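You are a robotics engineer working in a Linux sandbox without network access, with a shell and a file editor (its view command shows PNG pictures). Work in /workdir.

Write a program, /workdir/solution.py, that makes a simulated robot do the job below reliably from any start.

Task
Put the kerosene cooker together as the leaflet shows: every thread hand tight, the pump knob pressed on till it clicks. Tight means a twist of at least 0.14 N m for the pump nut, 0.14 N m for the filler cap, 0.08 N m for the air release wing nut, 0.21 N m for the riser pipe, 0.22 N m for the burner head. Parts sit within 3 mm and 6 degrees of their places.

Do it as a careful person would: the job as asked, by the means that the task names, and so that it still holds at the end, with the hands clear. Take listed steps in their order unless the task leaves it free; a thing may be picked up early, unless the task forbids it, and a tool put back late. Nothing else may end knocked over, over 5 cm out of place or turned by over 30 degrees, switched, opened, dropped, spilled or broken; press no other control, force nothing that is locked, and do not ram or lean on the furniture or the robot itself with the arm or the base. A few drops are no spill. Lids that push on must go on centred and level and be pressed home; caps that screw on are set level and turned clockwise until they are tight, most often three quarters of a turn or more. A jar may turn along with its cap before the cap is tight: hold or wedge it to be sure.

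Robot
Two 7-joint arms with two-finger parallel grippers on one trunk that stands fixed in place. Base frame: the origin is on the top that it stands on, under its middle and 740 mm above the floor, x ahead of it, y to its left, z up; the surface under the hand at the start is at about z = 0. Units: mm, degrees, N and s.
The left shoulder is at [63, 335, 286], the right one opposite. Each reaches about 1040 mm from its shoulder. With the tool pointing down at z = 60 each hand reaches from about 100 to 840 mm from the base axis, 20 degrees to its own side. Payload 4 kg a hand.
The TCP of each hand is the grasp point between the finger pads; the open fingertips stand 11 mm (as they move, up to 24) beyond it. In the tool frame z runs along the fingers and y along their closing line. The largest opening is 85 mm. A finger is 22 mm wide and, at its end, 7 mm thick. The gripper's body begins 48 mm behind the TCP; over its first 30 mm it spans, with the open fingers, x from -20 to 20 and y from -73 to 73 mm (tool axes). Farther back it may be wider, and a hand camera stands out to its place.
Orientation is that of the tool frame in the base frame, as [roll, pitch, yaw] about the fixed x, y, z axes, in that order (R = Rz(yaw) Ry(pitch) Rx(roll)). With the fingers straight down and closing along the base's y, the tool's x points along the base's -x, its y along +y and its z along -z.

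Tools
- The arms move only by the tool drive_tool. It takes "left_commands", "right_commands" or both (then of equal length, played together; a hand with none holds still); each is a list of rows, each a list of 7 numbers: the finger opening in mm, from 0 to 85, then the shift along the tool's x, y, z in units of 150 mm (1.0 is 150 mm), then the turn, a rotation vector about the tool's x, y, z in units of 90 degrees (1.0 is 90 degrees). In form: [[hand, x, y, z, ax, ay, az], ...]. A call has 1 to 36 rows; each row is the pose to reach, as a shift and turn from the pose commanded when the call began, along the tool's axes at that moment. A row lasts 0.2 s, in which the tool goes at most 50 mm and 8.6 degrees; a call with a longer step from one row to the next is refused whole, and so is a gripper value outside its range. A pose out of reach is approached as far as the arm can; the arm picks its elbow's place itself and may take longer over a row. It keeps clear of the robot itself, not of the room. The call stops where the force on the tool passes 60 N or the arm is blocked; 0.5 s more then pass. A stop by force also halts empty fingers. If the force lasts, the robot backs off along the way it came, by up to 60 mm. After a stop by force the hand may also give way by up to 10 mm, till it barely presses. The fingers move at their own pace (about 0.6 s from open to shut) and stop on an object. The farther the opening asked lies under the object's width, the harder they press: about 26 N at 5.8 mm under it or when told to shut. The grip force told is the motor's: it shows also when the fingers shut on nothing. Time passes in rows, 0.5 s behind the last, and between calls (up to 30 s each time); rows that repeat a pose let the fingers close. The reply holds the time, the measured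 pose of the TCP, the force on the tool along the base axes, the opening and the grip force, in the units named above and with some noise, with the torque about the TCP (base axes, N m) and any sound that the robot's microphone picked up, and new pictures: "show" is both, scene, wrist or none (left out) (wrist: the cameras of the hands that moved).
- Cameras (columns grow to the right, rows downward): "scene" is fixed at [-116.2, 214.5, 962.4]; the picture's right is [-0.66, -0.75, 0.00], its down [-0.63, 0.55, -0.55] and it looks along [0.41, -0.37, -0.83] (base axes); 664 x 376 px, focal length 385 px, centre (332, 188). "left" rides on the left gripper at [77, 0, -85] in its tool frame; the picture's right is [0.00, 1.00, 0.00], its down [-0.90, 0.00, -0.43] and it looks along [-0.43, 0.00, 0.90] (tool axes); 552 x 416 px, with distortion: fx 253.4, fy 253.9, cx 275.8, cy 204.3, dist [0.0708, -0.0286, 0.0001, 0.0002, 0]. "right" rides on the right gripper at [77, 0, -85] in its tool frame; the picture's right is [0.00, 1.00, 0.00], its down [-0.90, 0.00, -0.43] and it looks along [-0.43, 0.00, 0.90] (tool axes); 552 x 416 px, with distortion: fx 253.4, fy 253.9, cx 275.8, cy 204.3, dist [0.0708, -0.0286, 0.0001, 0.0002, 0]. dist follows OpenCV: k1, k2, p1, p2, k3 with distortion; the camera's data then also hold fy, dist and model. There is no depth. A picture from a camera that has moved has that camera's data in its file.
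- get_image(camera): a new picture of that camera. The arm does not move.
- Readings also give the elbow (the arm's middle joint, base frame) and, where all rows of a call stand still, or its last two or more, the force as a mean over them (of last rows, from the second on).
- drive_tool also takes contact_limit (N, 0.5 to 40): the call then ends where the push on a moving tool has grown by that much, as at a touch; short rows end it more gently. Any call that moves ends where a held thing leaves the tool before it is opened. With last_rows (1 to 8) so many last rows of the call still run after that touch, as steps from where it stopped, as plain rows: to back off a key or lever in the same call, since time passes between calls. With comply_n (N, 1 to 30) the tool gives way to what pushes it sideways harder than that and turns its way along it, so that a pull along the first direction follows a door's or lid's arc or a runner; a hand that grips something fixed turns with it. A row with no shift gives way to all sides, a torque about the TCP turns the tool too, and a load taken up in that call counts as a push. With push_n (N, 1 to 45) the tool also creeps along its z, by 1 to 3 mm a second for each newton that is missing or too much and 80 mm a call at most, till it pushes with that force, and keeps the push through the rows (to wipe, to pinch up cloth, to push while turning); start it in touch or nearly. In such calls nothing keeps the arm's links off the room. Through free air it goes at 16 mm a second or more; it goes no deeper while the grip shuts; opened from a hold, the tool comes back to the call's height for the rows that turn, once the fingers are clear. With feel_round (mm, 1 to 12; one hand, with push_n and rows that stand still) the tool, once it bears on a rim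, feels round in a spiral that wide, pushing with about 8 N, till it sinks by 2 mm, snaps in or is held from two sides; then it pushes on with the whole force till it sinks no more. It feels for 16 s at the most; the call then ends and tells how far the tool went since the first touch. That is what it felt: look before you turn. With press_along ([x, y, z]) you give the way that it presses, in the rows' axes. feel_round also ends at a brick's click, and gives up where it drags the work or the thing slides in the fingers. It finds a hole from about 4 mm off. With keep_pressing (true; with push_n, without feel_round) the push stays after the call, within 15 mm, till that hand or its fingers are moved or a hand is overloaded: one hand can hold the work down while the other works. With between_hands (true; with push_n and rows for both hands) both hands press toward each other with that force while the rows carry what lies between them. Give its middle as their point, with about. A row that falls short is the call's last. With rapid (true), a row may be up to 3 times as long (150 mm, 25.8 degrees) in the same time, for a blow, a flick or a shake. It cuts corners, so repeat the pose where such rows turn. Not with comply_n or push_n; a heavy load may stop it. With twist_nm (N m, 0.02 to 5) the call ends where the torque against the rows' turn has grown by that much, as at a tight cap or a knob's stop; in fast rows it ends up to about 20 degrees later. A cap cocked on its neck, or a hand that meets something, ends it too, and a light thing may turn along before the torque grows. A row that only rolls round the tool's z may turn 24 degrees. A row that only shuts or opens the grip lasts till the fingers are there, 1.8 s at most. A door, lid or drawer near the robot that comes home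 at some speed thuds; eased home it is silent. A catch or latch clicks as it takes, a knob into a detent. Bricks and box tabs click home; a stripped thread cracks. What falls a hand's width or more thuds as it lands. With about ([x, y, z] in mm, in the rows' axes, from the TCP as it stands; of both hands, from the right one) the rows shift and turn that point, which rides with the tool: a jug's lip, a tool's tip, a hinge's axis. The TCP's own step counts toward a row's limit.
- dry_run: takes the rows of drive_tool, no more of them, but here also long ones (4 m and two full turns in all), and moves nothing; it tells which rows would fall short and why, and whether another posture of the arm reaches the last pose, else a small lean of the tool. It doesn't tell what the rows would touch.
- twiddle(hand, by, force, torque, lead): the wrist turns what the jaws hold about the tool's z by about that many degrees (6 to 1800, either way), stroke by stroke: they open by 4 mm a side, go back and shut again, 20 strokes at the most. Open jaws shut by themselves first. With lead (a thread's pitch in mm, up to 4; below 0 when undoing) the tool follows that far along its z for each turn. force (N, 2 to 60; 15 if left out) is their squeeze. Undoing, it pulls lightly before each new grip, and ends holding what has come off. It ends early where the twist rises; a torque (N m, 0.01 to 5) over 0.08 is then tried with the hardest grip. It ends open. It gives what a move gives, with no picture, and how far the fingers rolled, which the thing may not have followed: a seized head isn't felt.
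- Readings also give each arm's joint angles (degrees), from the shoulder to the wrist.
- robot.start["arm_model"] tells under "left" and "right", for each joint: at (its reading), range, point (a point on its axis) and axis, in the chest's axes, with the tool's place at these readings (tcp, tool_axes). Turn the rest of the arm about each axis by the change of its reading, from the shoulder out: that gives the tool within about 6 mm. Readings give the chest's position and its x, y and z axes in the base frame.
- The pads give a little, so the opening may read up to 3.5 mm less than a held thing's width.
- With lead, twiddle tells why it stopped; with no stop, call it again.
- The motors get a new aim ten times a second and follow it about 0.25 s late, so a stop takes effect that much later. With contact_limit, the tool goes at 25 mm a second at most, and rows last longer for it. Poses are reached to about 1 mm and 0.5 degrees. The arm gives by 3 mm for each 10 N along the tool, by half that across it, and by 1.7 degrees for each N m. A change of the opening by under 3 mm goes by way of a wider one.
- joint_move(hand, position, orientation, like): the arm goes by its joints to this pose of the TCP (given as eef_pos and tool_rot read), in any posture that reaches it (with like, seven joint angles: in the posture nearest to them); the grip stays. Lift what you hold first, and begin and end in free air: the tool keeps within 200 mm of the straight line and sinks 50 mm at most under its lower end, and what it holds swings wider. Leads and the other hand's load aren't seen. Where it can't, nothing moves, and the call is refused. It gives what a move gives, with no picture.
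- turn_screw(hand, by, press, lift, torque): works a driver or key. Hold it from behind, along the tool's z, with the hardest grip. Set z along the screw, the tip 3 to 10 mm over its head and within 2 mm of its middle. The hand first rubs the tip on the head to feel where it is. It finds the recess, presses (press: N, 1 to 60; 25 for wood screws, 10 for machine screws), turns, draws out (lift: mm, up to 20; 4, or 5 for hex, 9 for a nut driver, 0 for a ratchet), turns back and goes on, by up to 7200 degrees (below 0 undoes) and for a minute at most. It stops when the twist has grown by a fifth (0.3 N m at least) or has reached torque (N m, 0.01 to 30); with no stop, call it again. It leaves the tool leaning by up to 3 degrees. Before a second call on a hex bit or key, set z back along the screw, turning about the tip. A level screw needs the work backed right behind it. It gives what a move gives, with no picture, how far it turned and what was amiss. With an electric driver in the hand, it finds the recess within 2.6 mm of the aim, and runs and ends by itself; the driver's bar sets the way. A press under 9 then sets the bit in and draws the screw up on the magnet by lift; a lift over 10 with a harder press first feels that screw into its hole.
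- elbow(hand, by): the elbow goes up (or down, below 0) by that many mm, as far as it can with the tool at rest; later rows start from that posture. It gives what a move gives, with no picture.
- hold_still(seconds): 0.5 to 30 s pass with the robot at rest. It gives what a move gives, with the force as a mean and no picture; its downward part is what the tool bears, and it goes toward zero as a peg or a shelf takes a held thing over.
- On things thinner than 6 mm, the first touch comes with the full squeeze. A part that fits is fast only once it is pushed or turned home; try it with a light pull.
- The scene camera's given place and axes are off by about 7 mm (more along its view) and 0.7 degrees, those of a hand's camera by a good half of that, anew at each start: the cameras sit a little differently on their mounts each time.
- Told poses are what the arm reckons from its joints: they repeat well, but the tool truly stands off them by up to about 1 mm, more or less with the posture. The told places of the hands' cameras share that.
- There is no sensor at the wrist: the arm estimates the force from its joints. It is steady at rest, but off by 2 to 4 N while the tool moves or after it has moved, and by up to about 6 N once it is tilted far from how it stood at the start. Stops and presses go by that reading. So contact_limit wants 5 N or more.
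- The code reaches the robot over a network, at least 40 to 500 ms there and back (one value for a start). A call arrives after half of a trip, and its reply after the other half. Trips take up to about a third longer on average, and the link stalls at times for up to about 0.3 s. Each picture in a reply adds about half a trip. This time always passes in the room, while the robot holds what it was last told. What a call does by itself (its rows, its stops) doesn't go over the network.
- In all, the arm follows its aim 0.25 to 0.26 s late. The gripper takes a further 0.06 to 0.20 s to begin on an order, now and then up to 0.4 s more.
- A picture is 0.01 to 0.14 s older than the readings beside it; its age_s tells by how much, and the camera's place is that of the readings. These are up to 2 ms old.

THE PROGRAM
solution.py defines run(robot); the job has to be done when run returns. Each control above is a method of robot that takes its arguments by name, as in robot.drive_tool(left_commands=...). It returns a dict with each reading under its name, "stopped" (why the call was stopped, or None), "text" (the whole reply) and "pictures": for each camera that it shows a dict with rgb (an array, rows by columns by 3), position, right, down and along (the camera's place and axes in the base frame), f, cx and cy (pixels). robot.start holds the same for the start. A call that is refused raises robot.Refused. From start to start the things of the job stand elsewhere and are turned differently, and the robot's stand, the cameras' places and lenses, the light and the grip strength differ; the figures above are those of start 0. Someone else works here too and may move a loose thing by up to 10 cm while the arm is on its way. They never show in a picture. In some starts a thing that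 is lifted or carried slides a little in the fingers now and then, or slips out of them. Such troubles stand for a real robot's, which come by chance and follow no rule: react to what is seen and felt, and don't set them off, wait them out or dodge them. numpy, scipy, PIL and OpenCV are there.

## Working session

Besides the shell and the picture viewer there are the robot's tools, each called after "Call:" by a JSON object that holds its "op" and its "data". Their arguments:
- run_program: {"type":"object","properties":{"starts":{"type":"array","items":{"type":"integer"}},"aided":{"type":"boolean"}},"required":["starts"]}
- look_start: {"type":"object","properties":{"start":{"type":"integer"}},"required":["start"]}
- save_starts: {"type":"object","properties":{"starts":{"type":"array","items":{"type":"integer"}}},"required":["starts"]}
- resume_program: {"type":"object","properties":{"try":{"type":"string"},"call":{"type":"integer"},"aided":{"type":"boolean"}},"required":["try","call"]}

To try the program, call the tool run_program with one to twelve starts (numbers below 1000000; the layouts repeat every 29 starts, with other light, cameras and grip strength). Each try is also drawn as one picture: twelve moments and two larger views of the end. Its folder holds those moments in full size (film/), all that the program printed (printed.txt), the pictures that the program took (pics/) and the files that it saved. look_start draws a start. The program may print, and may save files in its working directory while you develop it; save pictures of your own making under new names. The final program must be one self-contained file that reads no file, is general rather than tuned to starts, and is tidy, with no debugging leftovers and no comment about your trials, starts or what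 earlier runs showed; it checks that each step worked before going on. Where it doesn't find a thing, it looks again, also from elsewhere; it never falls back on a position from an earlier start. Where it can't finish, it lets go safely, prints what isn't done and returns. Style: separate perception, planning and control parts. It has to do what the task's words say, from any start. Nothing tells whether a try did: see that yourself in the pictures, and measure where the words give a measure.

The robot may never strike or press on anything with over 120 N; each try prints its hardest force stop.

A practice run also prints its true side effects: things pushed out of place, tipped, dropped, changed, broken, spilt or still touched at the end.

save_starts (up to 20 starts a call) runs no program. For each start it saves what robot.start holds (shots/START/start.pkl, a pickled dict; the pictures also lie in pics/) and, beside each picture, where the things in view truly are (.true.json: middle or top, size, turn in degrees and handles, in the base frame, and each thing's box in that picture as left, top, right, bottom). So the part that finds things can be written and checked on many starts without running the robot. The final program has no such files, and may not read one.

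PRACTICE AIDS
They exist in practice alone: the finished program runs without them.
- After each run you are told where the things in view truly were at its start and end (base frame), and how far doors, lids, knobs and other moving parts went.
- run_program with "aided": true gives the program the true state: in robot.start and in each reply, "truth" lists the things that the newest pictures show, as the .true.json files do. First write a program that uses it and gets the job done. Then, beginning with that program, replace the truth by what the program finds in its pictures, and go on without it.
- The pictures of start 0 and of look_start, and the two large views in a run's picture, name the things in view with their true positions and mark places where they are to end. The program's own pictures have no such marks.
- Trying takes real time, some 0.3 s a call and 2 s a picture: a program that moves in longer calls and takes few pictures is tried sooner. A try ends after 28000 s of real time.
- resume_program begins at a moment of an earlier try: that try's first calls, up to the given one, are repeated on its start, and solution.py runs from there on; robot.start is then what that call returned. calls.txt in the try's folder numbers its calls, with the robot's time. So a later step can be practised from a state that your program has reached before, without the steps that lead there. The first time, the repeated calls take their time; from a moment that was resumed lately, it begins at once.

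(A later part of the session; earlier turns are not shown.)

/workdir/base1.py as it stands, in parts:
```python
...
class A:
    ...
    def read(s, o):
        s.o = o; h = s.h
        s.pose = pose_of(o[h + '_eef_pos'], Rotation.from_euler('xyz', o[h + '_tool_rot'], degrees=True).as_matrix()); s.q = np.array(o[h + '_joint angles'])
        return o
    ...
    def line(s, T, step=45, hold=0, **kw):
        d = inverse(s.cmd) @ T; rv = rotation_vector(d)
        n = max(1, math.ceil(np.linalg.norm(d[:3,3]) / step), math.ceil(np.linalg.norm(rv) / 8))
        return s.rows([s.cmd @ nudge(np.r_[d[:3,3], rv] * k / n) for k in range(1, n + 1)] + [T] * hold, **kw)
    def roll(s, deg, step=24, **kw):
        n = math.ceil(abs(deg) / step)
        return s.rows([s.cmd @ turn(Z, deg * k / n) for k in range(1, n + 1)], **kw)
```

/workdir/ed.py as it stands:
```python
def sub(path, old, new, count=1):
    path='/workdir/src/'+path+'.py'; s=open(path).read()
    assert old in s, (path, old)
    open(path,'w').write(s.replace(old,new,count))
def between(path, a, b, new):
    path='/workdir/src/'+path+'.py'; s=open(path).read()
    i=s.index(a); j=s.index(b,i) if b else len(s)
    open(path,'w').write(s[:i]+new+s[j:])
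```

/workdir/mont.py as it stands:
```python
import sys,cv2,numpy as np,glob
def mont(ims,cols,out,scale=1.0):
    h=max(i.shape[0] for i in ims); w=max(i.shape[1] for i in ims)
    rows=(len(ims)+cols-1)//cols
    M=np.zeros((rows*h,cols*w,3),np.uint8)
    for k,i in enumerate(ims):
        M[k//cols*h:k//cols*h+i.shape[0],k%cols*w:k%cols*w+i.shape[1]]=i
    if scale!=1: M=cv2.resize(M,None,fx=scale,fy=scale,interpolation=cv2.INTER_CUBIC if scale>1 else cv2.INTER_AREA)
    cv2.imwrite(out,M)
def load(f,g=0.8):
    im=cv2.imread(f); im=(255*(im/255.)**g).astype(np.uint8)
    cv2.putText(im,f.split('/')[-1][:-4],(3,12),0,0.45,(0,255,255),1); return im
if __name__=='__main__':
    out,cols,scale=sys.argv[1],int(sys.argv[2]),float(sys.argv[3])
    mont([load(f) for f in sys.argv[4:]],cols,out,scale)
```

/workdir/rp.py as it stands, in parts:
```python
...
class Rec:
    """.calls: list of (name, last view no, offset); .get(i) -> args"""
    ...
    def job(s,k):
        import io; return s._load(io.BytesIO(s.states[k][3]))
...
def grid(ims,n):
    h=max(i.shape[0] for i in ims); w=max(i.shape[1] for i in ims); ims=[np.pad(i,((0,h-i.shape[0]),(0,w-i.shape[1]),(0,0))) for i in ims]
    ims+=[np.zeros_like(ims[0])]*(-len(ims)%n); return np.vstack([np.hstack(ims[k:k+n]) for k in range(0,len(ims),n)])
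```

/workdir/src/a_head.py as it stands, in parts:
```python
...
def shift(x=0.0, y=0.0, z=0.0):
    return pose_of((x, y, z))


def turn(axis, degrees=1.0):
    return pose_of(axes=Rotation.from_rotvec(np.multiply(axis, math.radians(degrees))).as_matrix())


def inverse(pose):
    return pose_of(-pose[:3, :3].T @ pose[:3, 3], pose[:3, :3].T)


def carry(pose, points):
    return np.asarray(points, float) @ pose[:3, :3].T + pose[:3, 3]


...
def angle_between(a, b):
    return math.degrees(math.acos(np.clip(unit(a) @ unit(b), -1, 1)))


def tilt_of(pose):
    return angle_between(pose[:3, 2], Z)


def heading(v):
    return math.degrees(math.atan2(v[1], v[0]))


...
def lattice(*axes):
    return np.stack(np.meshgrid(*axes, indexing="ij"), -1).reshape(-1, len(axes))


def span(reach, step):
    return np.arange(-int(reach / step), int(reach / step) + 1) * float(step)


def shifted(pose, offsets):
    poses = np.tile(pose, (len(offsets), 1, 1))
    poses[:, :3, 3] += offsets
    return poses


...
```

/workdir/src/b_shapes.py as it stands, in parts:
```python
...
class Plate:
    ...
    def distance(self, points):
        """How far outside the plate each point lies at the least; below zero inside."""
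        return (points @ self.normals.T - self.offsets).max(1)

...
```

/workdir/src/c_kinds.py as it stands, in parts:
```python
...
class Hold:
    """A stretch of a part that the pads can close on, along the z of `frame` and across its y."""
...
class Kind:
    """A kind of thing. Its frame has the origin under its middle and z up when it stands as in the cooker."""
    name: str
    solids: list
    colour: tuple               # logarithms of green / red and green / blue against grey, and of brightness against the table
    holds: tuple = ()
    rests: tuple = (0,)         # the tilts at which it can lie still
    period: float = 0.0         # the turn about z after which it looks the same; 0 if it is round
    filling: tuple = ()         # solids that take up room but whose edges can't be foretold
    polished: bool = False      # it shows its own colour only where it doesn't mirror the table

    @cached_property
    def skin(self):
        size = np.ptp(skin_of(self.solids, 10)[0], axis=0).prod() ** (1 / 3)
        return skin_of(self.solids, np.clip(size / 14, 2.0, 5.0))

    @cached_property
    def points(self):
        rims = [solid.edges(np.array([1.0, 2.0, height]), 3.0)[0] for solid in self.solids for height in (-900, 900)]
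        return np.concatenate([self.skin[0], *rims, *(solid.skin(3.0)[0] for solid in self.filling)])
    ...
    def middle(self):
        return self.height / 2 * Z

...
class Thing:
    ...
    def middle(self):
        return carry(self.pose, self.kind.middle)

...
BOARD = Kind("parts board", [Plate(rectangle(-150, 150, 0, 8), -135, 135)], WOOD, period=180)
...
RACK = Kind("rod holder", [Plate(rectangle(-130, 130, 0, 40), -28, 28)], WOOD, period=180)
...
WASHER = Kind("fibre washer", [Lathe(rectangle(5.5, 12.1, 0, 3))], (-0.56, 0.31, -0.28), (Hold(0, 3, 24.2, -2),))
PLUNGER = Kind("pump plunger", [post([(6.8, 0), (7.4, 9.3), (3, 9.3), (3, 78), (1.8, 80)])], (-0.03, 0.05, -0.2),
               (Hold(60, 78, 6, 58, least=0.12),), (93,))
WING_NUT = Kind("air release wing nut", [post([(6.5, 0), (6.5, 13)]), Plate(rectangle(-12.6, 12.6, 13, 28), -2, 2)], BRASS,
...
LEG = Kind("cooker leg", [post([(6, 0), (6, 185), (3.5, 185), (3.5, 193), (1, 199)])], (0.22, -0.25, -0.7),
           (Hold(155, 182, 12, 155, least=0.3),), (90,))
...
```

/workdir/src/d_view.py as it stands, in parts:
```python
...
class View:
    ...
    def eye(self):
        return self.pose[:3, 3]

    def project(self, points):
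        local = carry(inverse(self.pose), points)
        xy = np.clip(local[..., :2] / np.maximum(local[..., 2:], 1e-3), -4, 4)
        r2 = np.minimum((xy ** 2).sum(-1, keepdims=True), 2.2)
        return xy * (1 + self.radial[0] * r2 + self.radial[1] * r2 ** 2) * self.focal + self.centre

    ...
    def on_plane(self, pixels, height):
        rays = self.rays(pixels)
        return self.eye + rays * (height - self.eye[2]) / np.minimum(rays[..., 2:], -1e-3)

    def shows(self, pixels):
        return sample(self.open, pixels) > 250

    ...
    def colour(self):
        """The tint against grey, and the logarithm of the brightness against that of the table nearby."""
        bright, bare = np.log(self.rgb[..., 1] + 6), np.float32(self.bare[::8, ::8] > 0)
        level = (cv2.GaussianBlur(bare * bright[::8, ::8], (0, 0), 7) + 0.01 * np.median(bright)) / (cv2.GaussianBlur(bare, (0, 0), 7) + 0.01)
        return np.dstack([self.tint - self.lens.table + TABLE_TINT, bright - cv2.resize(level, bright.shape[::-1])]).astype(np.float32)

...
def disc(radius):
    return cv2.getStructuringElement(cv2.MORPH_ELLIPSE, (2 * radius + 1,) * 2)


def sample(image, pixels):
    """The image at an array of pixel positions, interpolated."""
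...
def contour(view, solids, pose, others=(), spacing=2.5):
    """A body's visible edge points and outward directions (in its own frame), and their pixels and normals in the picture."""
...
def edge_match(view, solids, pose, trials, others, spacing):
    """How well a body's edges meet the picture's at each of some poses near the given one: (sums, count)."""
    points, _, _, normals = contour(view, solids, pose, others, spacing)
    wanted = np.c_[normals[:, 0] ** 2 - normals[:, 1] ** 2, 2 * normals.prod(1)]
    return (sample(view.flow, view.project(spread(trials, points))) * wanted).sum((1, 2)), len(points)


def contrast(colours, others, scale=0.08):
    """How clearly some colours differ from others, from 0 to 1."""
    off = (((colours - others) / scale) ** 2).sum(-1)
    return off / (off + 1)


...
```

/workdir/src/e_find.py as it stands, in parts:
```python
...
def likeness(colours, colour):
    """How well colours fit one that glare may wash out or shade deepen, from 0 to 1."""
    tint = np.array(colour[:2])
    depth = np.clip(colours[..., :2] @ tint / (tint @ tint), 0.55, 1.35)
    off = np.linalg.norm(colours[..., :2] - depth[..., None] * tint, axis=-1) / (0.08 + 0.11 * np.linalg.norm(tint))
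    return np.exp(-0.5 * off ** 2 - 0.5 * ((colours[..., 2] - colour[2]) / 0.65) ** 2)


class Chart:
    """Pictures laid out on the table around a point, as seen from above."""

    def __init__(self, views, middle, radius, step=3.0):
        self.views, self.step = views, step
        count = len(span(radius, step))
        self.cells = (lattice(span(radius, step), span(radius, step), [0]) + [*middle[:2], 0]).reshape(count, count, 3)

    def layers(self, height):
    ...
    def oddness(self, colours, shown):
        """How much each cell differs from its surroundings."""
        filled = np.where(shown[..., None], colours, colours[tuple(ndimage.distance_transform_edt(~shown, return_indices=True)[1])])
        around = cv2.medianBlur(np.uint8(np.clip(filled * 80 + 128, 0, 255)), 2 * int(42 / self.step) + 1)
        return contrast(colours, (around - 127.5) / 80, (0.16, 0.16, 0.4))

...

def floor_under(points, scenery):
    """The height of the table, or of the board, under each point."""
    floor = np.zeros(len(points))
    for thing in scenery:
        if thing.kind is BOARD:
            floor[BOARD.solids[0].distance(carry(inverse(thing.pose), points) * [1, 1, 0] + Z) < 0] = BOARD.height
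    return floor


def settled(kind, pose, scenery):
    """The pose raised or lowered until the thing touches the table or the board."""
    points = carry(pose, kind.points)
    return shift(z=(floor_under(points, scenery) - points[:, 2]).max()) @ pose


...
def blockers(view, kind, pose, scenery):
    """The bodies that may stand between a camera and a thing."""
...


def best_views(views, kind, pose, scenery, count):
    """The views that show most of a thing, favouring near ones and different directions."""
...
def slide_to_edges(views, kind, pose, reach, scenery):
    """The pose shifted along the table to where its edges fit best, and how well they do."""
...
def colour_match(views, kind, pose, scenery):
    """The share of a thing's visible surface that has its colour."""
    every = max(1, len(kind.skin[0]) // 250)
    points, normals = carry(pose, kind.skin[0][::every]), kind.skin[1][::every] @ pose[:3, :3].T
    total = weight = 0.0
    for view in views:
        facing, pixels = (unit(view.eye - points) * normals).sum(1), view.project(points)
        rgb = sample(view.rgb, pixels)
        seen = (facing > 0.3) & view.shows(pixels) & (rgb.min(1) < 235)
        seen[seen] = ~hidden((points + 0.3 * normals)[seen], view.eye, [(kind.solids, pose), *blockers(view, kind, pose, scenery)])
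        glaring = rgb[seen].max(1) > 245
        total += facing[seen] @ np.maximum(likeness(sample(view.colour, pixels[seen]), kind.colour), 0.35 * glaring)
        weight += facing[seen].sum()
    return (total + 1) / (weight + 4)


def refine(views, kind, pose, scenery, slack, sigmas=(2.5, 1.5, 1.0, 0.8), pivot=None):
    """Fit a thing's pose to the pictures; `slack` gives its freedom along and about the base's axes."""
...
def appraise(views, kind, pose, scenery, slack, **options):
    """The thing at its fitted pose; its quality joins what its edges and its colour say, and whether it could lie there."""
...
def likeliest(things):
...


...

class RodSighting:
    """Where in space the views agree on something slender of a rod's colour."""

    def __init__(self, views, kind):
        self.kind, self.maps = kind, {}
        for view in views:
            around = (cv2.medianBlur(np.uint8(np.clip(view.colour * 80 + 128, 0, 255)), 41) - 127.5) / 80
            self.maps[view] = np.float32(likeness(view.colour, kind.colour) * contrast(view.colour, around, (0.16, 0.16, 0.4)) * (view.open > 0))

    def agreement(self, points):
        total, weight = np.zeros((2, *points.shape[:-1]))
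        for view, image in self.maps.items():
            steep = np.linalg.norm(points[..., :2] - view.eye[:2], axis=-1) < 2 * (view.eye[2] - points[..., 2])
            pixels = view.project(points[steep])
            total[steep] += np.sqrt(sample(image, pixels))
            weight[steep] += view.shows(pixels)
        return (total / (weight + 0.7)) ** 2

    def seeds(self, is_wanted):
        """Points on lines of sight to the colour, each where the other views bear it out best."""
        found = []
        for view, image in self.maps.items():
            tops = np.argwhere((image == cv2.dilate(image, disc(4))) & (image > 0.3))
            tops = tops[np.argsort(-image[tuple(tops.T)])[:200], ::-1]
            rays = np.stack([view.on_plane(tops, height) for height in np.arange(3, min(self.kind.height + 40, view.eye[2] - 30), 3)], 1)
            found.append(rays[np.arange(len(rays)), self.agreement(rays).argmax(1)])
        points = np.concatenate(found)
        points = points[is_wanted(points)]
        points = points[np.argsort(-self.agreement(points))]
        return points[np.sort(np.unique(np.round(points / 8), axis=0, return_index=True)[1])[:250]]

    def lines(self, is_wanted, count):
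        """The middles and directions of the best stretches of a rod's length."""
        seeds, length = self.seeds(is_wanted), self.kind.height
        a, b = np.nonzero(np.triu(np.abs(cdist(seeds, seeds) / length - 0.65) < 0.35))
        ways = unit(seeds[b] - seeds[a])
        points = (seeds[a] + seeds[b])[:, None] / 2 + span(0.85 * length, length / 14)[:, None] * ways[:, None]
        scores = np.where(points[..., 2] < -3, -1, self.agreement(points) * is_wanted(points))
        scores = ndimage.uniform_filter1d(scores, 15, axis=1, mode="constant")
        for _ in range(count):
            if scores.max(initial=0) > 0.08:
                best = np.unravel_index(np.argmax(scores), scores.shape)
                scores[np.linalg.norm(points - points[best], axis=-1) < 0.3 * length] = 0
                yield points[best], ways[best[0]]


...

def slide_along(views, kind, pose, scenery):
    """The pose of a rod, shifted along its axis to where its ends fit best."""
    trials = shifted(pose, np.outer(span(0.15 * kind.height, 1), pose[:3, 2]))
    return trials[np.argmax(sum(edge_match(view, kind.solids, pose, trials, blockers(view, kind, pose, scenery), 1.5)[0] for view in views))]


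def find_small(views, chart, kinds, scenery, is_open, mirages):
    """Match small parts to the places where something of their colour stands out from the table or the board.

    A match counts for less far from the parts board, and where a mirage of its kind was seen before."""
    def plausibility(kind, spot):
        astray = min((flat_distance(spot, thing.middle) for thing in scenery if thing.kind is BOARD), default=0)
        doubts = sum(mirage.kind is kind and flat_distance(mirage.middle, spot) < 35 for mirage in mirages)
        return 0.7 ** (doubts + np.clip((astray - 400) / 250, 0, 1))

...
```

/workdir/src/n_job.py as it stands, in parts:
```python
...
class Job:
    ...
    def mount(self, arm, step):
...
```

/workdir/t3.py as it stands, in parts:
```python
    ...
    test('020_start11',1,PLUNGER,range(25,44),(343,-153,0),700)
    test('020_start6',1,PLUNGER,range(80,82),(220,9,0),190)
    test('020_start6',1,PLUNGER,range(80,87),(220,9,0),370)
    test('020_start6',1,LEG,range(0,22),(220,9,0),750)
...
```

View /workdir/t1.png

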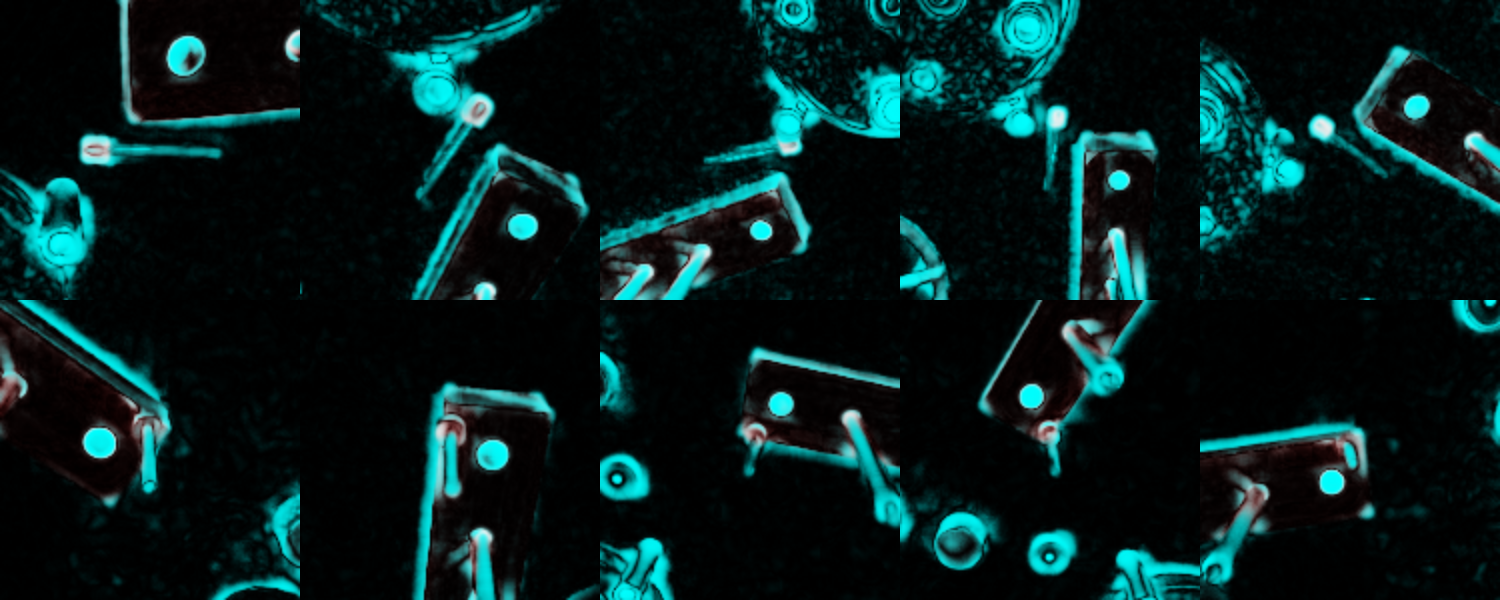

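```bash
cd /workdir; cat ed.py; cat > e11.py <<'E'
from ed import *
between('e_find','class RodSighting:','def slide_along','''class RodSighting:
    """Where in space the views agree on something slender, and on its having a rod's colour."""

    WAYS = np.array([turn(Z, spin)[:3, :3] @ turn(Y, tilt)[:3, 2] for tilt in range(0, 91, 3)
                     for spin in np.linspace(0, 360, 1 + int(120 * math.sin(math.radians(tilt))), endpoint=False)])

    def __init__(self, views, kind, is_wanted):
        self.length, self.is_wanted, self.maps = kind.height, is_wanted, {}
        for view in views:
            slender = contrast(view.colour, surroundings(view.colour, 12), (0.12, 0.12, 0.25)) * (view.open > 0)
            self.maps[view] = np.float32(np.dstack([slender, slender * likeness(view.colour, kind.colour)]))

    def agreement(self, points):
        total, weight = np.zeros((*points.shape[:-1], 2)), np.zeros(points.shape[:-1])
        for view, image in self.maps.items():
            steep = np.linalg.norm(points[..., :2] - view.eye[:2], axis=-1) < 1.5 * (view.eye[2] - points[..., 2])
            pixels = view.project(points[steep])
            total[steep] += np.sqrt(sample(image, pixels))
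            weight[steep] += view.shows(pixels)
        return (total / (weight[..., None] + 0.7)) ** 2

    def seeds(self, count):
        """Separate points on lines of sight to the colour, each where the other views bear it out best."""
        found = []
        for view, image in self.maps.items():
            coloured = np.ascontiguousarray(image[..., 1])
            tops = np.argwhere((coloured == cv2.dilate(coloured, disc(3))) & (coloured > 0.25))
            tops = tops[np.argsort(-coloured[tuple(tops.T)])[:200], ::-1]
            rays = np.stack([view.on_plane(tops, height) for height in np.arange(3, min(self.length + 40, view.eye[2] - 30), 3)], 1)
            found.append(rays[np.arange(len(rays)), self.agreement(rays)[..., 1].argmax(1)])
        points = np.concatenate(found)
        scores = self.agreement(points)[:, 1] * self.is_wanted(points)
        for _ in range(count):
            if scores.max(initial=0) > 0.05:
                seed = points[np.argmax(scores)]
                scores[np.linalg.norm(points - seed, axis=1) < 0.2 * self.length] = 0
                yield seed

    def line_through(self, seed):
        """The score, middle and direction of the best stretch of a rod's length through a point."""
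        points = seed + span(self.length, self.length / 12)[:, None] * self.WAYS[:, None]
        scores = np.where(points[..., 2] < 0, -1, self.agreement(points).sum(-1) * self.is_wanted(points))
        scores = ndimage.uniform_filter1d(scores, 13, axis=1, mode="constant")
        best = np.unravel_index(np.argmax(scores), scores.shape)
        return scores[best], points[best], self.WAYS[best[0]]


def find_stray_rod(views, kind, middle, radius, scenery):
    """The likeliest pose of a rod that stands, lies or leans within a radius of a point, other than the known ones; or None."""
    known = cKDTree(np.concatenate([thing.points for thing in scenery if thing.quality > 0]))

    def is_wanted(points):
        return (np.linalg.norm(points[..., :2] - middle[:2], axis=-1) < radius) & (known.query(points, distance_upper_bound=4)[0] > 4)

    sighting, things = RodSighting(views, kind, is_wanted), []
    lines = sorted(map(sighting.line_through, sighting.seeds(12)), key=lambda line: -line[0])
    for (_, centre, way), end in itertools.product(lines[:6], (1, -1)):
        pose = shift(*centre) @ turn(Z, heading(end * way)) @ turn(Y, angle_between(end * way, Z)) @ shift(*-kind.middle)
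        seen = best_views(views, kind, pose, scenery, 4)
        if seen and tilt_of(pose) < 150:
            pose = refine(seen, kind, pose, scenery, [3] * 6, (4, 2.5, 1.5))[0]
            things.append(appraise(seen, kind, slide_along(seen, kind, pose, scenery), scenery, [2] * 6))
    return likeliest(things)


''')
sub('e_find','''        around = cv2.medianBlur(np.uint8(np.clip(filled * 80 + 128, 0, 255)), 2 * int(42 / self.step) + 1)
        return contrast(colours, (around - 127.5) / 80, (0.16, 0.16, 0.4))''','''        return contrast(colours, surroundings(filled, int(42 / self.step)), (0.16, 0.16, 0.4))''')
sub('e_find','class Chart:','''def surroundings(colours, radius):
    """The median of the colours around each pixel."""
    return (cv2.medianBlur(np.uint8(np.clip(colours * 80 + 128, 0, 255)), 2 * radius + 1) - 127.5) / 80


class Chart:''')
sub('e_find','''    every = max(1, len(kind.skin[0]) // 250)
    points, normals = carry(pose, kind.skin[0][::every]), kind.skin[1][::every] @ pose[:3, :3].T''','''    picked = np.flatnonzero(kind.skin[0][:, 2] < kind.coloured_to)
    picked = picked[::max(1, len(picked) // 250)]
    points, normals = carry(pose, kind.skin[0][picked]), kind.skin[1][picked] @ pose[:3, :3].T''')
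sub('c_kinds','''    polished: bool = False      # it shows its own colour only where it doesn't mirror the table
''','''    polished: bool = False      # it shows its own colour only where it doesn't mirror the table
    coloured_to: float = 999    # the height up to which it has that colour
''')
sub('c_kinds','''(1.8, 80)])], (-0.03, 0.05, -0.2),
               (Hold(60, 78, 6, 58, least=0.12),), (93,))''','''(1.8, 80)])], (-0.45, 0.25, -0.55),
               (Hold(60, 78, 6, 58, least=0.12),), (93,), coloured_to=9.4)''')
E
python e11.py; sed -i "s/range(80,82)/range(84,86)/; s/range(80,87)/range(84,91)/" t3.py; python t3.py
```

```text
def sub(path, old, new, count=1):
    path='/workdir/src/'+path+'.py'; s=open(path).read()
    assert old in s, (path, old)
    open(path,'w').write(s.replace(old,new,count))
def between(path, a, b, new):
    path='/workdir/src/'+path+'.py'; s=open(path).read()
    i=s.index(a); j=s.index(b,i) if b else len(s)
    open(path,'w').write(s[:i]+new+s[j:])
020_start5 range(28, 30) cooker leg (np.float64(0.39), 352, array([ 222.9, -130.9,  127.9]), 2.2) ooker leg q0.39 d28 1.0s
020_start5 range(55, 57) cooker leg (np.float64(0.57), 296, array([ 278., -127.,  100.]), 0.1) ooker leg q0.57 d0 0.8s
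020_start5 range(55, 62) cooker leg (np.float64(0.73), 507, array([ 221.4, -130.1,   99.1]), 0.1) ooker leg q0.73 d1 2.1s
020_start5 range(55, 74) cooker leg (np.float64(0.73), 507, array([ 221.4, -130.1,   99.1]), 0.1) ooker leg q0.73 d1 3.6s
020_start11 range(25, 27) pump plunger (0.6, 210, array([ 144.6, -150.2,   85.3]), 5.4) p plunger q0.60 d6 TILT5/0 0.8s
020_start11 range(25, 32) pump plunger (0.39, 250, array([ 212.9, -407.2,   33.7]), 35.9) p plunger q0.39 d268 TILT36/0 2.0s
020_start11 range(25, 44) pump plunger (np.float64(0.3), 212, array([ 615.3, -277. ,   32. ]), 132.7) p plunger q0.30 d491 TILT133/0 2.8s
020_start6 range(84, 86) pump plunger (np.float64(0.52), 74, array([165.5, 136.2,  91.6]), 40.1) p plunger q0.52 d163 TILT40/94 0.9s
020_start6 range(84, 91) pump plunger (0.34, 321, array([215.9, -31.3,  50.2]), 16.6) p plunger q0.34 d60 TILT17/94 1.9s
020_start6 range(0, 22) cooker leg (np.float64(0.71), 248, array([169.3,  74.4, 106.3]), 0.3) ooker leg q0.71 d1 3.1s
020_start6 range(0, 22) pump plunger (np.float64(0.41), 233, array([651.2,  25.7, 151.6]), 37.9) p plunger q0.41 d496 TILT38/0 3.5s
```

```bash
cd /workdir; cat > t9.py <<'E'
exec(open('rp.py').read())
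def dbg(run,state,kind,nos,mid,rad,true):
    R=Rec(run); job=R.job(state); b=job.bench; scenery=b.room.things; middle=np.array(mid,float)
    views=[R.view(n,b.arms[R.raw[n][2]=='right'].lens.mount.tolist(),b.arms[R.raw[n][2]=='right'].lens.table.tolist()) for n in nos]
    known = cKDTree(np.concatenate([thing.points for thing in scenery if thing.quality > 0]))
    def is_wanted(points):
        return (np.linalg.norm(points[..., :2] - middle[:2], axis=-1) < rad) & (known.query(points, distance_upper_bound=4)[0] > 4)
    s=RodSighting(views,kind,is_wanted); print(run,nos,true, s.agreement(np.array(true,float)).round(2).tolist())
    for seed in s.seeds(12):
        l=s.line_through(seed); print('  ',seed.round(),s.agreement(seed[None])[0],'%.2f'%l[0],l[1].round(),l[2])
dbg('020_start11',1,PLUNGER,range(25,32),(143,-153,0),370,[(143,-153,z) for z in (45,60,80,110)])
dbg('020_start6',1,PLUNGER,range(84,91),(220,9,0),370,[(220,9,5)])
dbg('020_start6',1,PLUNGER,range(84,86),(220,9,0),190,[(220,9,5)])
E
python t9.py
```

```text
020_start11 range(25, 32) [(143, -153, 45), (143, -153, 60), (143, -153, 80), (143, -153, 110)] [[0.48, 0.37], [0.59, 0.24], [0.6, 0.06], [0.55, 0.03]]
   [ 211. -419.   24.] [0.97 0.73] 1.06 [ 205. -395.   55.] [-0.15  0.61  0.78]
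   [ 223. -418.   12.] [0.71 0.59] 0.97 [ 211. -398.   44.] [-0.31  0.5   0.81]
   [ 199. -518.   60.] [0.63 0.54] 0.81 [ 174. -505.   88.] [-0.63  0.33  0.71]
   [ 144. -158.   48.] [0.6  0.51] 0.73 [ 146. -118.   42.] [-0.07 -0.99  0.16]
   [ 188. -385.   12.] [0.77 0.47] 0.88 [ 221. -385.   10.] [-1.    0.    0.05]
   [ 288. -265.   39.] [0.9  0.46] 0.69 [ 284. -259.   50.] [-0.32  0.44  0.84]
   [ 143. -148.   63.] [0.64 0.39] 0.81 [ 146. -147.   50.] [-0.19 -0.08  0.98]
   [ 278. -264.   60.] [0.48 0.39] 0.60 [ 298. -284.   43.] [-0.61  0.61  0.5 ]
   [  92. -164.   30.] [0.69 0.38] 0.48 [ 126. -156.   50.] [0.84 0.21 0.5 ]
   [120. -76.  30.] [0.57 0.37] 0.64 [125. -83.  62.] [ 0.14 -0.22  0.97]
   [123. -92.  87.] [0.61 0.37] 0.73 [123. -92.  87.] [0. 0. 1.]
   [118. -43.  75.] [0.5  0.37] 0.70 [119. -42.  95.] [0.03 0.04 1.  ]
020_start6 range(84, 91) [(220, 9, 5)] [[0.44, 0.01]]
   [ 236. -258.    3.] [1.02 0.93] 1.27 [ 237. -250.   42.] [0.01 0.21 0.98]
   [210. -20.  15.] [0.77 0.74] 1.01 [214. -29.  40.] [ 0.15 -0.33  0.93]
   [ 234. -252.   30.] [0.9  0.66] 1.21 [ 234. -250.   43.] [0.01 0.21 0.98]
   [ 243. -274.    3.] [0.69 0.64] 0.93 [ 239. -256.   39.] [-0.12  0.44  0.89]
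   [ 515. -118.  117.] [1.16 0.61] 2.26 [ 536. -118.  100.] [-0.78  0.    0.63]
   [ 445. -155.   36.] [1.03 0.51] 1.10 [ 432. -154.   52.] [-0.63  0.05  0.78]
   [ 238. -250.   51.] [0.64 0.51] 1.00 [ 236. -254.   39.] [0.15 0.33 0.93]
   [ 465. -160.   18.] [0.61 0.49] 0.91 [ 436. -153.   45.] [-0.73  0.15  0.67]
   [191. 211.  72.] [0.59 0.44] 0.94 [191. 196.  85.] [-0.03 -0.74  0.67]
   [193. 165. 114.] [0.62 0.43] 0.95 [190. 193.  86.] [ 0.07 -0.7   0.71]
   [201. 264.  27.] [0.7  0.43] 0.80 [198. 250.  41.] [-0.14 -0.69  0.71]
   [206. 245.  45.] [0.69 0.38] 0.86 [197. 215.  70.] [-0.23 -0.74  0.63]
020_start6 range(84, 86) [(220, 9, 5)] [[0.33, 0.01]]
   [217. -23.  12.] [0.52 0.5 ] 0.72 [207. -24.  44.] [-0.3  -0.05  0.95]
   [170. 136.  24.] [0.48 0.47] 0.49 [169. 117.  51.] [-0.01 -0.59  0.81]
   [172. 189.  27.] [0.47 0.43] 0.48 [168. 162.  57.] [-0.09 -0.66  0.74]
   [351.  69.  18.] [0.76 0.42] 0.76 [335.  64.  39.] [-0.6  -0.2   0.78]
   [166. 106.  66.] [0.47 0.38] 0.56 [163.  96.  83.] [-0.15 -0.48  0.87]
   [186.  96.  90.] [0.48 0.38] 0.57 [181.  78. 109.] [-0.19 -0.68  0.71]
   [168. 169.  51.] [0.42 0.38] 0.61 [164. 144.  82.] [-0.1  -0.62  0.78]
   [183.  -5.  81.] [0.49 0.37] 0.50 [201. -17.  47.] [-0.46  0.29  0.84]
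   [179.  68. 117.] [0.49 0.36] 0.68 [182.  79. 101.] [-0.17 -0.56  0.81]
   [197. -26.  60.] [0.49 0.36] 0.69 [205. -24.  42.] [-0.4  -0.08  0.91]
   [186.  45.  90.] [0.45 0.35] 0.54 [187.  71.  90.] [-0.04 -1.    0.  ]
   [ 198. -167.  117.] [0.49 0.35] 0.47 [ 194. -155.  133.] [-0.2   0.6   0.78]
```

```bash
cd /workdir; cat > e11.py <<'E'
from ed import *
between('e_find','class RodSighting:','def slide_along','''class RodSighting:
    """Where in space the views agree on something slender that isn't known yet, and on its having a rod's colour."""

    WAYS = np.array([turn(Z, spin)[:3, :3] @ turn(Y, tilt)[:3, 2] for tilt in range(18, 91, 3) for spin in range(0, 360, 3)])

    def __init__(self, views, kind, scenery):
        self.length, self.maps = kind.height, {}
        self.known = cKDTree(np.concatenate([thing.points for thing in scenery if thing.quality > 0]))
        self.others = cKDTree(np.concatenate([thing.points for thing in scenery if thing.quality > 0 and thing.kind not in (BOARD, RACK)]))
        for view in views:
            slender = contrast(view.colour, surroundings(view.colour, 12), (0.12, 0.12, 0.25)) * (view.open > 0)
            self.maps[view] = np.float32(np.dstack([slender, slender * likeness(view.colour, kind.colour)]))

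    def agreement(self, points):
        total, weight = np.zeros((*points.shape[:-1], 2)), np.zeros(points.shape[:-1])
        for view, image in self.maps.items():
            steep = np.linalg.norm(points[..., :2] - view.eye[:2], axis=-1) < 1.5 * (view.eye[2] - points[..., 2])
            pixels = view.project(points[steep])
            total[steep] += np.sqrt(sample(image, pixels))
            weight[steep] += view.shows(pixels)
        return (total / (weight[..., None] + 0.7)) ** 2

    def is_new(self, points):
        return self.others.query(points, distance_upper_bound=7)[0] > 7

    def seeds(self, middle, radius, count):
        """Separate points on lines of sight to the colour, each where the other views bear it out best."""
        found = []
        for view, image in self.maps.items():
            coloured = np.ascontiguousarray(image[..., 1])
            tops = np.argwhere((coloured == cv2.dilate(coloured, disc(3))) & (coloured > 0.25))
            tops = tops[np.argsort(-coloured[tuple(tops.T)])[:200], ::-1]
            rays = np.stack([view.on_plane(tops, height) for height in np.arange(5, min(0.7 * self.length, view.eye[2] - 30), 2)], 1)
            found.append(rays[np.arange(len(rays)), self.agreement(rays)[..., 1].argmax(1)])
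        points = np.concatenate(found)
        scores = self.agreement(points)[:, 1] * self.is_new(points) * (np.linalg.norm(points[:, :2] - middle[:2], axis=1) < radius)
        for _ in range(count):
            if scores.max(initial=0) > 0.05:
                seed = points[np.argmax(scores)]
                scores[np.linalg.norm(points - seed, axis=1) < 0.2 * self.length] = 0
                yield seed

    def line_through(self, seed):
        """The middle and direction of the best stretch of a rod's length through a point that rests on something with both halves."""
        points = seed + span(self.length, self.length / 12)[:, None] * self.WAYS[:, None]
        scores = np.where(points[..., 2] < 0, -1, self.agreement(points).sum(-1) * self.is_new(points))
        rests = ndimage.minimum_filter1d(np.minimum(self.known.query(points, distance_upper_bound=12)[0], points[..., 2]), 5, axis=1) < 12
        scores = ndimage.uniform_filter1d(scores, 13, axis=1, mode="constant") * np.roll(rests, 4, axis=1) * np.roll(rests, -4, axis=1)
        best = np.unravel_index(np.argmax(scores), scores.shape)
        return points[best], self.WAYS[best[0]]


def find_stray_rod(views, kind, middle, radius, scenery):
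    """The likeliest pose of a rod that stands, lies or leans within a radius of a point, other than the known ones; or None."""
    sighting, things = RodSighting(views, kind, scenery), []
    for seed in sighting.seeds(middle, radius, 12):
        centre, way = sighting.line_through(seed)
        poses = [shift(*centre) @ turn(Z, heading(end)) @ turn(Y, angle_between(end, Z)) @ shift(*-kind.middle) for end in (way, -way)]
        for pose in (*poses, shift(*seed[:2], floor_under(seed[None], scenery, (BOARD, RACK))[0])):
            seen = best_views(views, kind, pose, scenery, 4)
            things += [fit_rod(seen, kind, pose, scenery)] if seen else []
    return likeliest(thing for thing in things if sighting.is_new(thing.middle))


def fit_rod(views, kind, pose, scenery):
    """The account of a rod near a pose, outside the rod holder."""
    if tilt_of(pose) < 10:
        return appraise(views, kind, slide_to_edges(views, kind, pose, 10, scenery)[0], scenery, [3, 3, 0.3, 0.3, 0.3, 0.01], pivot=(0, 0, 0))
    pose = refine(views, kind, pose, scenery, [3] * 6, (4, 2.5, 1.5))[0]
    trials = shifted(pose, np.outer(span(0.15 * kind.height, 1), pose[:3, 2]))
    match = sum(edge_match(view, kind.solids, pose, trials, blockers(view, kind, pose, scenery), 1.5)[0] for view in views)
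    return appraise(views, kind, trials[np.argmax(match)], scenery, [2] * 6)


''')
between('e_find','def slide_along','def find_small','')
between('e_find','def floor_under','def settled','''def floor_under(points, scenery, kinds=(BOARD,)):
    """The height of the table, or of the flat things of some kinds, under each point."""
    floor = np.zeros(len(points))
    for thing in scenery:
        if thing.kind in kinds:
            floor[thing.kind.solids[0].distance(carry(inverse(thing.pose), points) * [1, 1, 0] + Z) < 0] = thing.kind.height
    return floor


''')
E
python e11.py; python t3.py
```

```text
020_start5 range(28, 30) cooker leg (0.63, 316, array([ 221.1, -130.3,   99.5]), 0.3) ooker leg q0.63 d1 2.0s
020_start5 range(55, 57) cooker leg (np.float64(0.58), 296, array([ 278. , -127. ,   99.5]), 0.1) ooker leg q0.58 d0 2.4s
020_start5 range(55, 62) cooker leg (np.float64(0.72), 508, array([ 221. , -130.1,   99.5]), 0.1) ooker leg q0.72 d1 4.2s
020_start5 range(55, 74) cooker leg (np.float64(0.73), 507, array([ 221.4, -130.1,   99.4]), 0.1) ooker leg q0.73 d1 5.9s
020_start11 range(25, 27) pump plunger (0.6, 200, array([ 142.6, -152.2,   80. ]), 0.1) p plunger q0.60 d1 1.9s
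020_start11 range(25, 32) pump plunger (0.57, 351, array([ 142.6, -152.3,   80. ]), 0.1) p plunger q0.57 d1 3.9s
020_start11 range(25, 44) pump plunger (0.36, 266, array([ 213. , -404.6,   46. ]), 34.0) p plunger q0.36 d263 TILT34/0 4.6s
020_start6 range(84, 86) pump plunger (0.44, 174, array([219.2, -33.5,  27. ]), 22.8) p plunger q0.44 d47 TILT23/94 2.4s
020_start6 range(84, 91) pump plunger (0.38, 323, array([213.8, -25.1,  40. ]), 0.0) p plunger q0.38 d49 TILT0/94 7.3s
020_start6 range(0, 22) cooker leg (np.float64(0.28), 349, array([-161.1,   19.7,  -62.2]), 164.3) ooker leg q0.28 d375 TILT164/0 7.9s
020_start6 range(0, 22) pump plunger (0.41, 232, array([ 183. , -520.6,    6.1]), 91.1) p plunger q0.41 d545 TILT91/0 6.1s
```

```bash
cd /workdir; cat > t9.py <<'E'
exec(open('rp.py').read())
run='020_start6';kind=PLUNGER
R=Rec(run); job=R.job(1); b=job.bench; scenery=b.room.things
for nos in (range(84,86),range(84,91)):
    views=[R.view(n,b.arms[R.raw[n][2]=='right'].lens.mount.tolist(),b.arms[R.raw[n][2]=='right'].lens.table.tolist()) for n in nos]
    print([t for t in views[0].truth if 'plunger' in t['name']])
    s=RodSighting(views,kind,scenery)
    for z in (3,5,7,9,11,13,15,18):
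        P=lattice(np.arange(200,230.),np.arange(-40,-10.),[z]); a=s.agreement(P)[:,1]; print(z,P[a.argmax()],a.max().round(2))
    seed=np.array([211,-24,7.]); c,w=s.line_through(seed); print(c,w)
    for e in (w,-w):
        pose=shift(*c) @ turn(Z, heading(e)) @ turn(Y, angle_between(e, Z)) @ shift(*-kind.middle); seen=best_views(views,kind,pose,scenery,4)
        t=fit_rod(seen,kind,pose,scenery); print(t.quality,t.edges,t.middle,tilt_of(t.pose),colour_match(seen,kind,t.pose,scenery))
E
python t9.py
```

```text
[{'name': 'pump plunger', 'centre': [220.0, 9.0, 6.0], 'size': [15.0, 15.0, 80.0], 'yaw': -2.0, 'tilt': 94, 'foot_top_z': [-7.0, 19.0]}]
3 [213. -27.   3.] 0.49
5 [211. -27.   5.] 0.49
7 [211. -28.   7.] 0.49
9 [218. -19.   9.] 0.5
11 [217. -26.  11.] 0.5
13 [217. -23.  13.] 0.5
15 [210. -21.  15.] 0.49
18 [210. -21.  18.] 0.47
[214.18 -33.8   38.7 ] [ 0.1  -0.29  0.95]
0.3506840988210726 171 [214.3  -34.21  36.49] 19.894112815704496 0.7556941148977441
0.29861063167135976 130 [216.11 -32.    32.39] 163.28185283981153 0.32721698790884346
[{'name': 'pump plunger', 'centre': [220.0, 9.0, 6.0], 'size': [15.0, 15.0, 80.0], 'yaw': -2.0, 'tilt': 94, 'foot_top_z': [-7.0, 19.0]}]
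3 [211. -18.   3.] 0.7
5 [211. -18.   5.] 0.71
7 [211. -18.   7.] 0.72
9 [210. -20.   9.] 0.73
11 [210. -20.  11.] 0.74
13 [210. -21.  13.] 0.74
15 [210. -21.  15.] 0.75
18 [216. -20.  18.] 0.73
[216.15 -32.92  38.7 ] [ 0.15 -0.27  0.95]
0.36200591168250695 315 [217.04 -32.46  39.83] 16.136397732269202 0.726827879339112
0.22540305242073946 233 [215.59 -31.66  31.23] 162.39548569305677 0.1877591334078859
```

```bash
cd /workdir; cat > e11.py <<'E'
from ed import *
sub('e_find','''    WAYS = np.array([turn(Z, spin)[:3, :3] @ turn(Y, tilt)[:3, 2] for tilt in range(18, 91, 3) for spin in range(0, 360, 3)])

''','')
between('e_find','    def line_through','def fit_rod','''    def poses_through(self, seed, slopes):
        """The poses, end for end, of the best stretch of a rod's length through a point that rests on something with both halves."""
        slope, spin = np.radians(lattice(slopes, np.arange(0, 360, 3))).T
        ways = np.c_[np.cos(slope) * np.cos(spin), np.cos(slope) * np.sin(spin), np.sin(slope)]
        points = seed + span(self.length, self.length / 12)[:, None] * ways[:, None]
        scores = np.where(points[..., 2] < 0, -1, self.agreement(points).sum(-1) * self.is_new(points))
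        rests = ndimage.minimum_filter1d(np.minimum(self.known.query(points, distance_upper_bound=12)[0], points[..., 2]), 5, axis=1) < 12
        scores = ndimage.uniform_filter1d(scores, 13, axis=1, mode="constant") * np.roll(rests, 4, axis=1) * np.roll(rests, -4, axis=1)
        best = np.unravel_index(np.argmax(scores), scores.shape)
        return [shift(*points[best]) @ turn(Z, heading(way)) @ turn(Y, angle_between(way, Z)) @ shift(z=-self.length / 2)
                for way in (ways[best[0]], -ways[best[0]])]


def find_stray_rod(views, kind, middle, radius, scenery):
    """The likeliest pose of a rod that stands, lies or leans within a radius of a point, other than the known ones; or None."""
    sighting, things = RodSighting(views, kind, scenery), []
    for seed in sighting.seeds(middle, radius, 12):
        foot = seed * [1, 1, 0] + floor_under(seed[None], scenery, (BOARD, RACK)) * Z
        leaning = sighting.poses_through(seed, np.arange(6, 72, 3)) if kind is LEG else []
        for pose in (shift(*foot), *sighting.poses_through(foot + 5 * Z, [0]), *leaning):
            seen = best_views(views, kind, pose, scenery, 4)
            things += [fit_rod(seen, kind, pose, scenery)] if seen else []
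    return likeliest(thing for thing in things if sighting.is_new(thing.middle) and thing.points[:, 2].min() > -6)


''')
E
python e11.py; python t3.py
```

```text
020_start5 range(28, 30) cooker leg (0.63, 316, array([ 221.1, -130.3,   99.5]), 0.3) ooker leg q0.63 d1 3.2s
020_start5 range(55, 57) cooker leg (np.float64(0.58), 296, array([ 278. , -127. ,   99.5]), 0.1) ooker leg q0.58 d0 3.5s
020_start5 range(55, 62) cooker leg (np.float64(0.72), 508, array([ 221. , -130.1,   99.5]), 0.1) ooker leg q0.72 d1 5.6s
020_start5 range(55, 74) cooker leg (np.float64(0.73), 507, array([ 221.4, -130.1,   99.4]), 0.1) ooker leg q0.73 d1 7.2s
020_start11 range(25, 27) pump plunger (0.6, 200, array([ 142.6, -152.2,   80. ]), 0.1) p plunger q0.60 d1 1.1s
020_start11 range(25, 32) pump plunger (0.57, 351, array([ 142.6, -152.3,   80. ]), 0.1) p plunger q0.57 d1 2.4s
020_start11 range(25, 44) pump plunger (0.32, 198, array([ 224.8, -412.4,   14.7]), 88.4) p plunger q0.32 d280 TILT88/0 2.8s
020_start6 range(84, 86) pump plunger (0.47, 161, array([222.6,   8.8,   1.8]), 89.8) p plunger q0.47 d5 TILT90/94 1.5s
020_start6 range(84, 91) pump plunger (0.38, 323, array([213.8, -25.1,  40. ]), 0.0) p plunger q0.38 d49 TILT0/94 3.0s
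020_start6 range(0, 22) cooker leg (np.float64(0.28), 407, array([-56.9,   5.4,   5.9]), 92.0) ooker leg q0.28 d257 TILT92/0 5.5s
020_start6 range(0, 22) pump plunger (0.42, 238, array([ 184.9, -520.8,    8.3]), 93.5) p plunger q0.42 d545 TILT94/0 3.4s
```

```bash
cd /workdir; grep -n "def draw" -A12 dev.py; cat > t9.py <<'E'
exec(open('rp.py').read())
run='020_start6';kind=PLUNGER
R=Rec(run); job=R.job(1); b=job.bench; scenery=b.room.things
views=[R.view(n,b.arms[R.raw[n][2]=='right'].lens.mount.tolist(),b.arms[R.raw[n][2]=='right'].lens.table.tolist()) for n in range(84,91)]
best=None
for spin in np.arange(70,100,2.):
    pose=settled(kind,shift(220,9,0)@turn(Z,spin)@turn(Y,93.5)@shift(z=-40),scenery)
    t=appraise(views[:4],kind,slide_to_edges(views[:4],kind,pose,6,scenery)[0],scenery,[2,2,0.3,0.5,0.5,2])
    if best is None or t.quality>best.quality: best=t
print(best.quality,best.edges,best.middle,tilt_of(best.pose),best.pose[:3,2],colour_match(views[:4],kind,best.pose,scenery))
ims=[]
for v in views[:4]:
    c=v.project(best.middle).round().astype(int); S=6; im=cv2.imdecode(np.frombuffer(R.raw[v.no][3]['rgb'],np.uint8),1)[...,::-1]
    im=cv2.resize(np.ascontiguousarray(im[c[1]-45:c[1]+45,c[0]-45:c[0]+45]),None,fx=S,fy=S,interpolation=cv2.INTER_CUBIC)
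    for p in contour(v,kind.solids,best.pose,spacing=1.5)[2]: cv2.circle(im,tuple(((p-c+45+0.5)*S).round().astype(int)),1,(0,255,255),-1)
    ims.append(im)
cv2.imwrite('t1.png',grid(ims,2))
E
python t9.py
```

```text
5:def draw(view, bodies, centre=None, half=None, z=3, g=0.75, others=(), mask=False, text=None):
6-    im=(255*(np.clip(view.rgb[:,:,::-1],0,255)/255.)**g).astype(np.uint8)
7-    if mask: im[view.open==0,2]+=60
8-    if centre is None: u0=np.zeros(2); size=(im.shape[1]*z,im.shape[0]*z)
9-    else: u0=view.project(np.array(centre,float))-half; size=(2*half*z,2*half*z)
10-    im=cv2.warpAffine(im,np.array([[z,0,-u0[0]*z],[0,z,-u0[1]*z]],float),(int(size[0]),int(size[1])),flags=cv2.INTER_CUBIC)
11-    for solids,pose in bodies:
12-        _,_,px,_=contour(view,solids,pose,others)
13-        for p in (px-u0)*z: cv2.circle(im,(int(p[0]*16),int(p[1]*16)),12 if z>1.5 else 6,(255,0,255),-1,cv2.LINE_AA,4)
14-    if text: cv2.putText(im,text,(3,12),0,0.45,(0,255,255),1)
15-    return im
16-def fit_dims(scene, D, slack, sigmas=(3,2,2,1.5,1.2,1,.8,.8,.8), spacing=2.0, quiet=()):
17-    """scene(dict)-> list of (view,solids,pose,others); slack: dict of free keys"""
0.5420638553960679 283 [220.3    9.23   5.55] 93.47713093282898 [ 0.19  0.98 -0.06] 0.7453161104415401
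```

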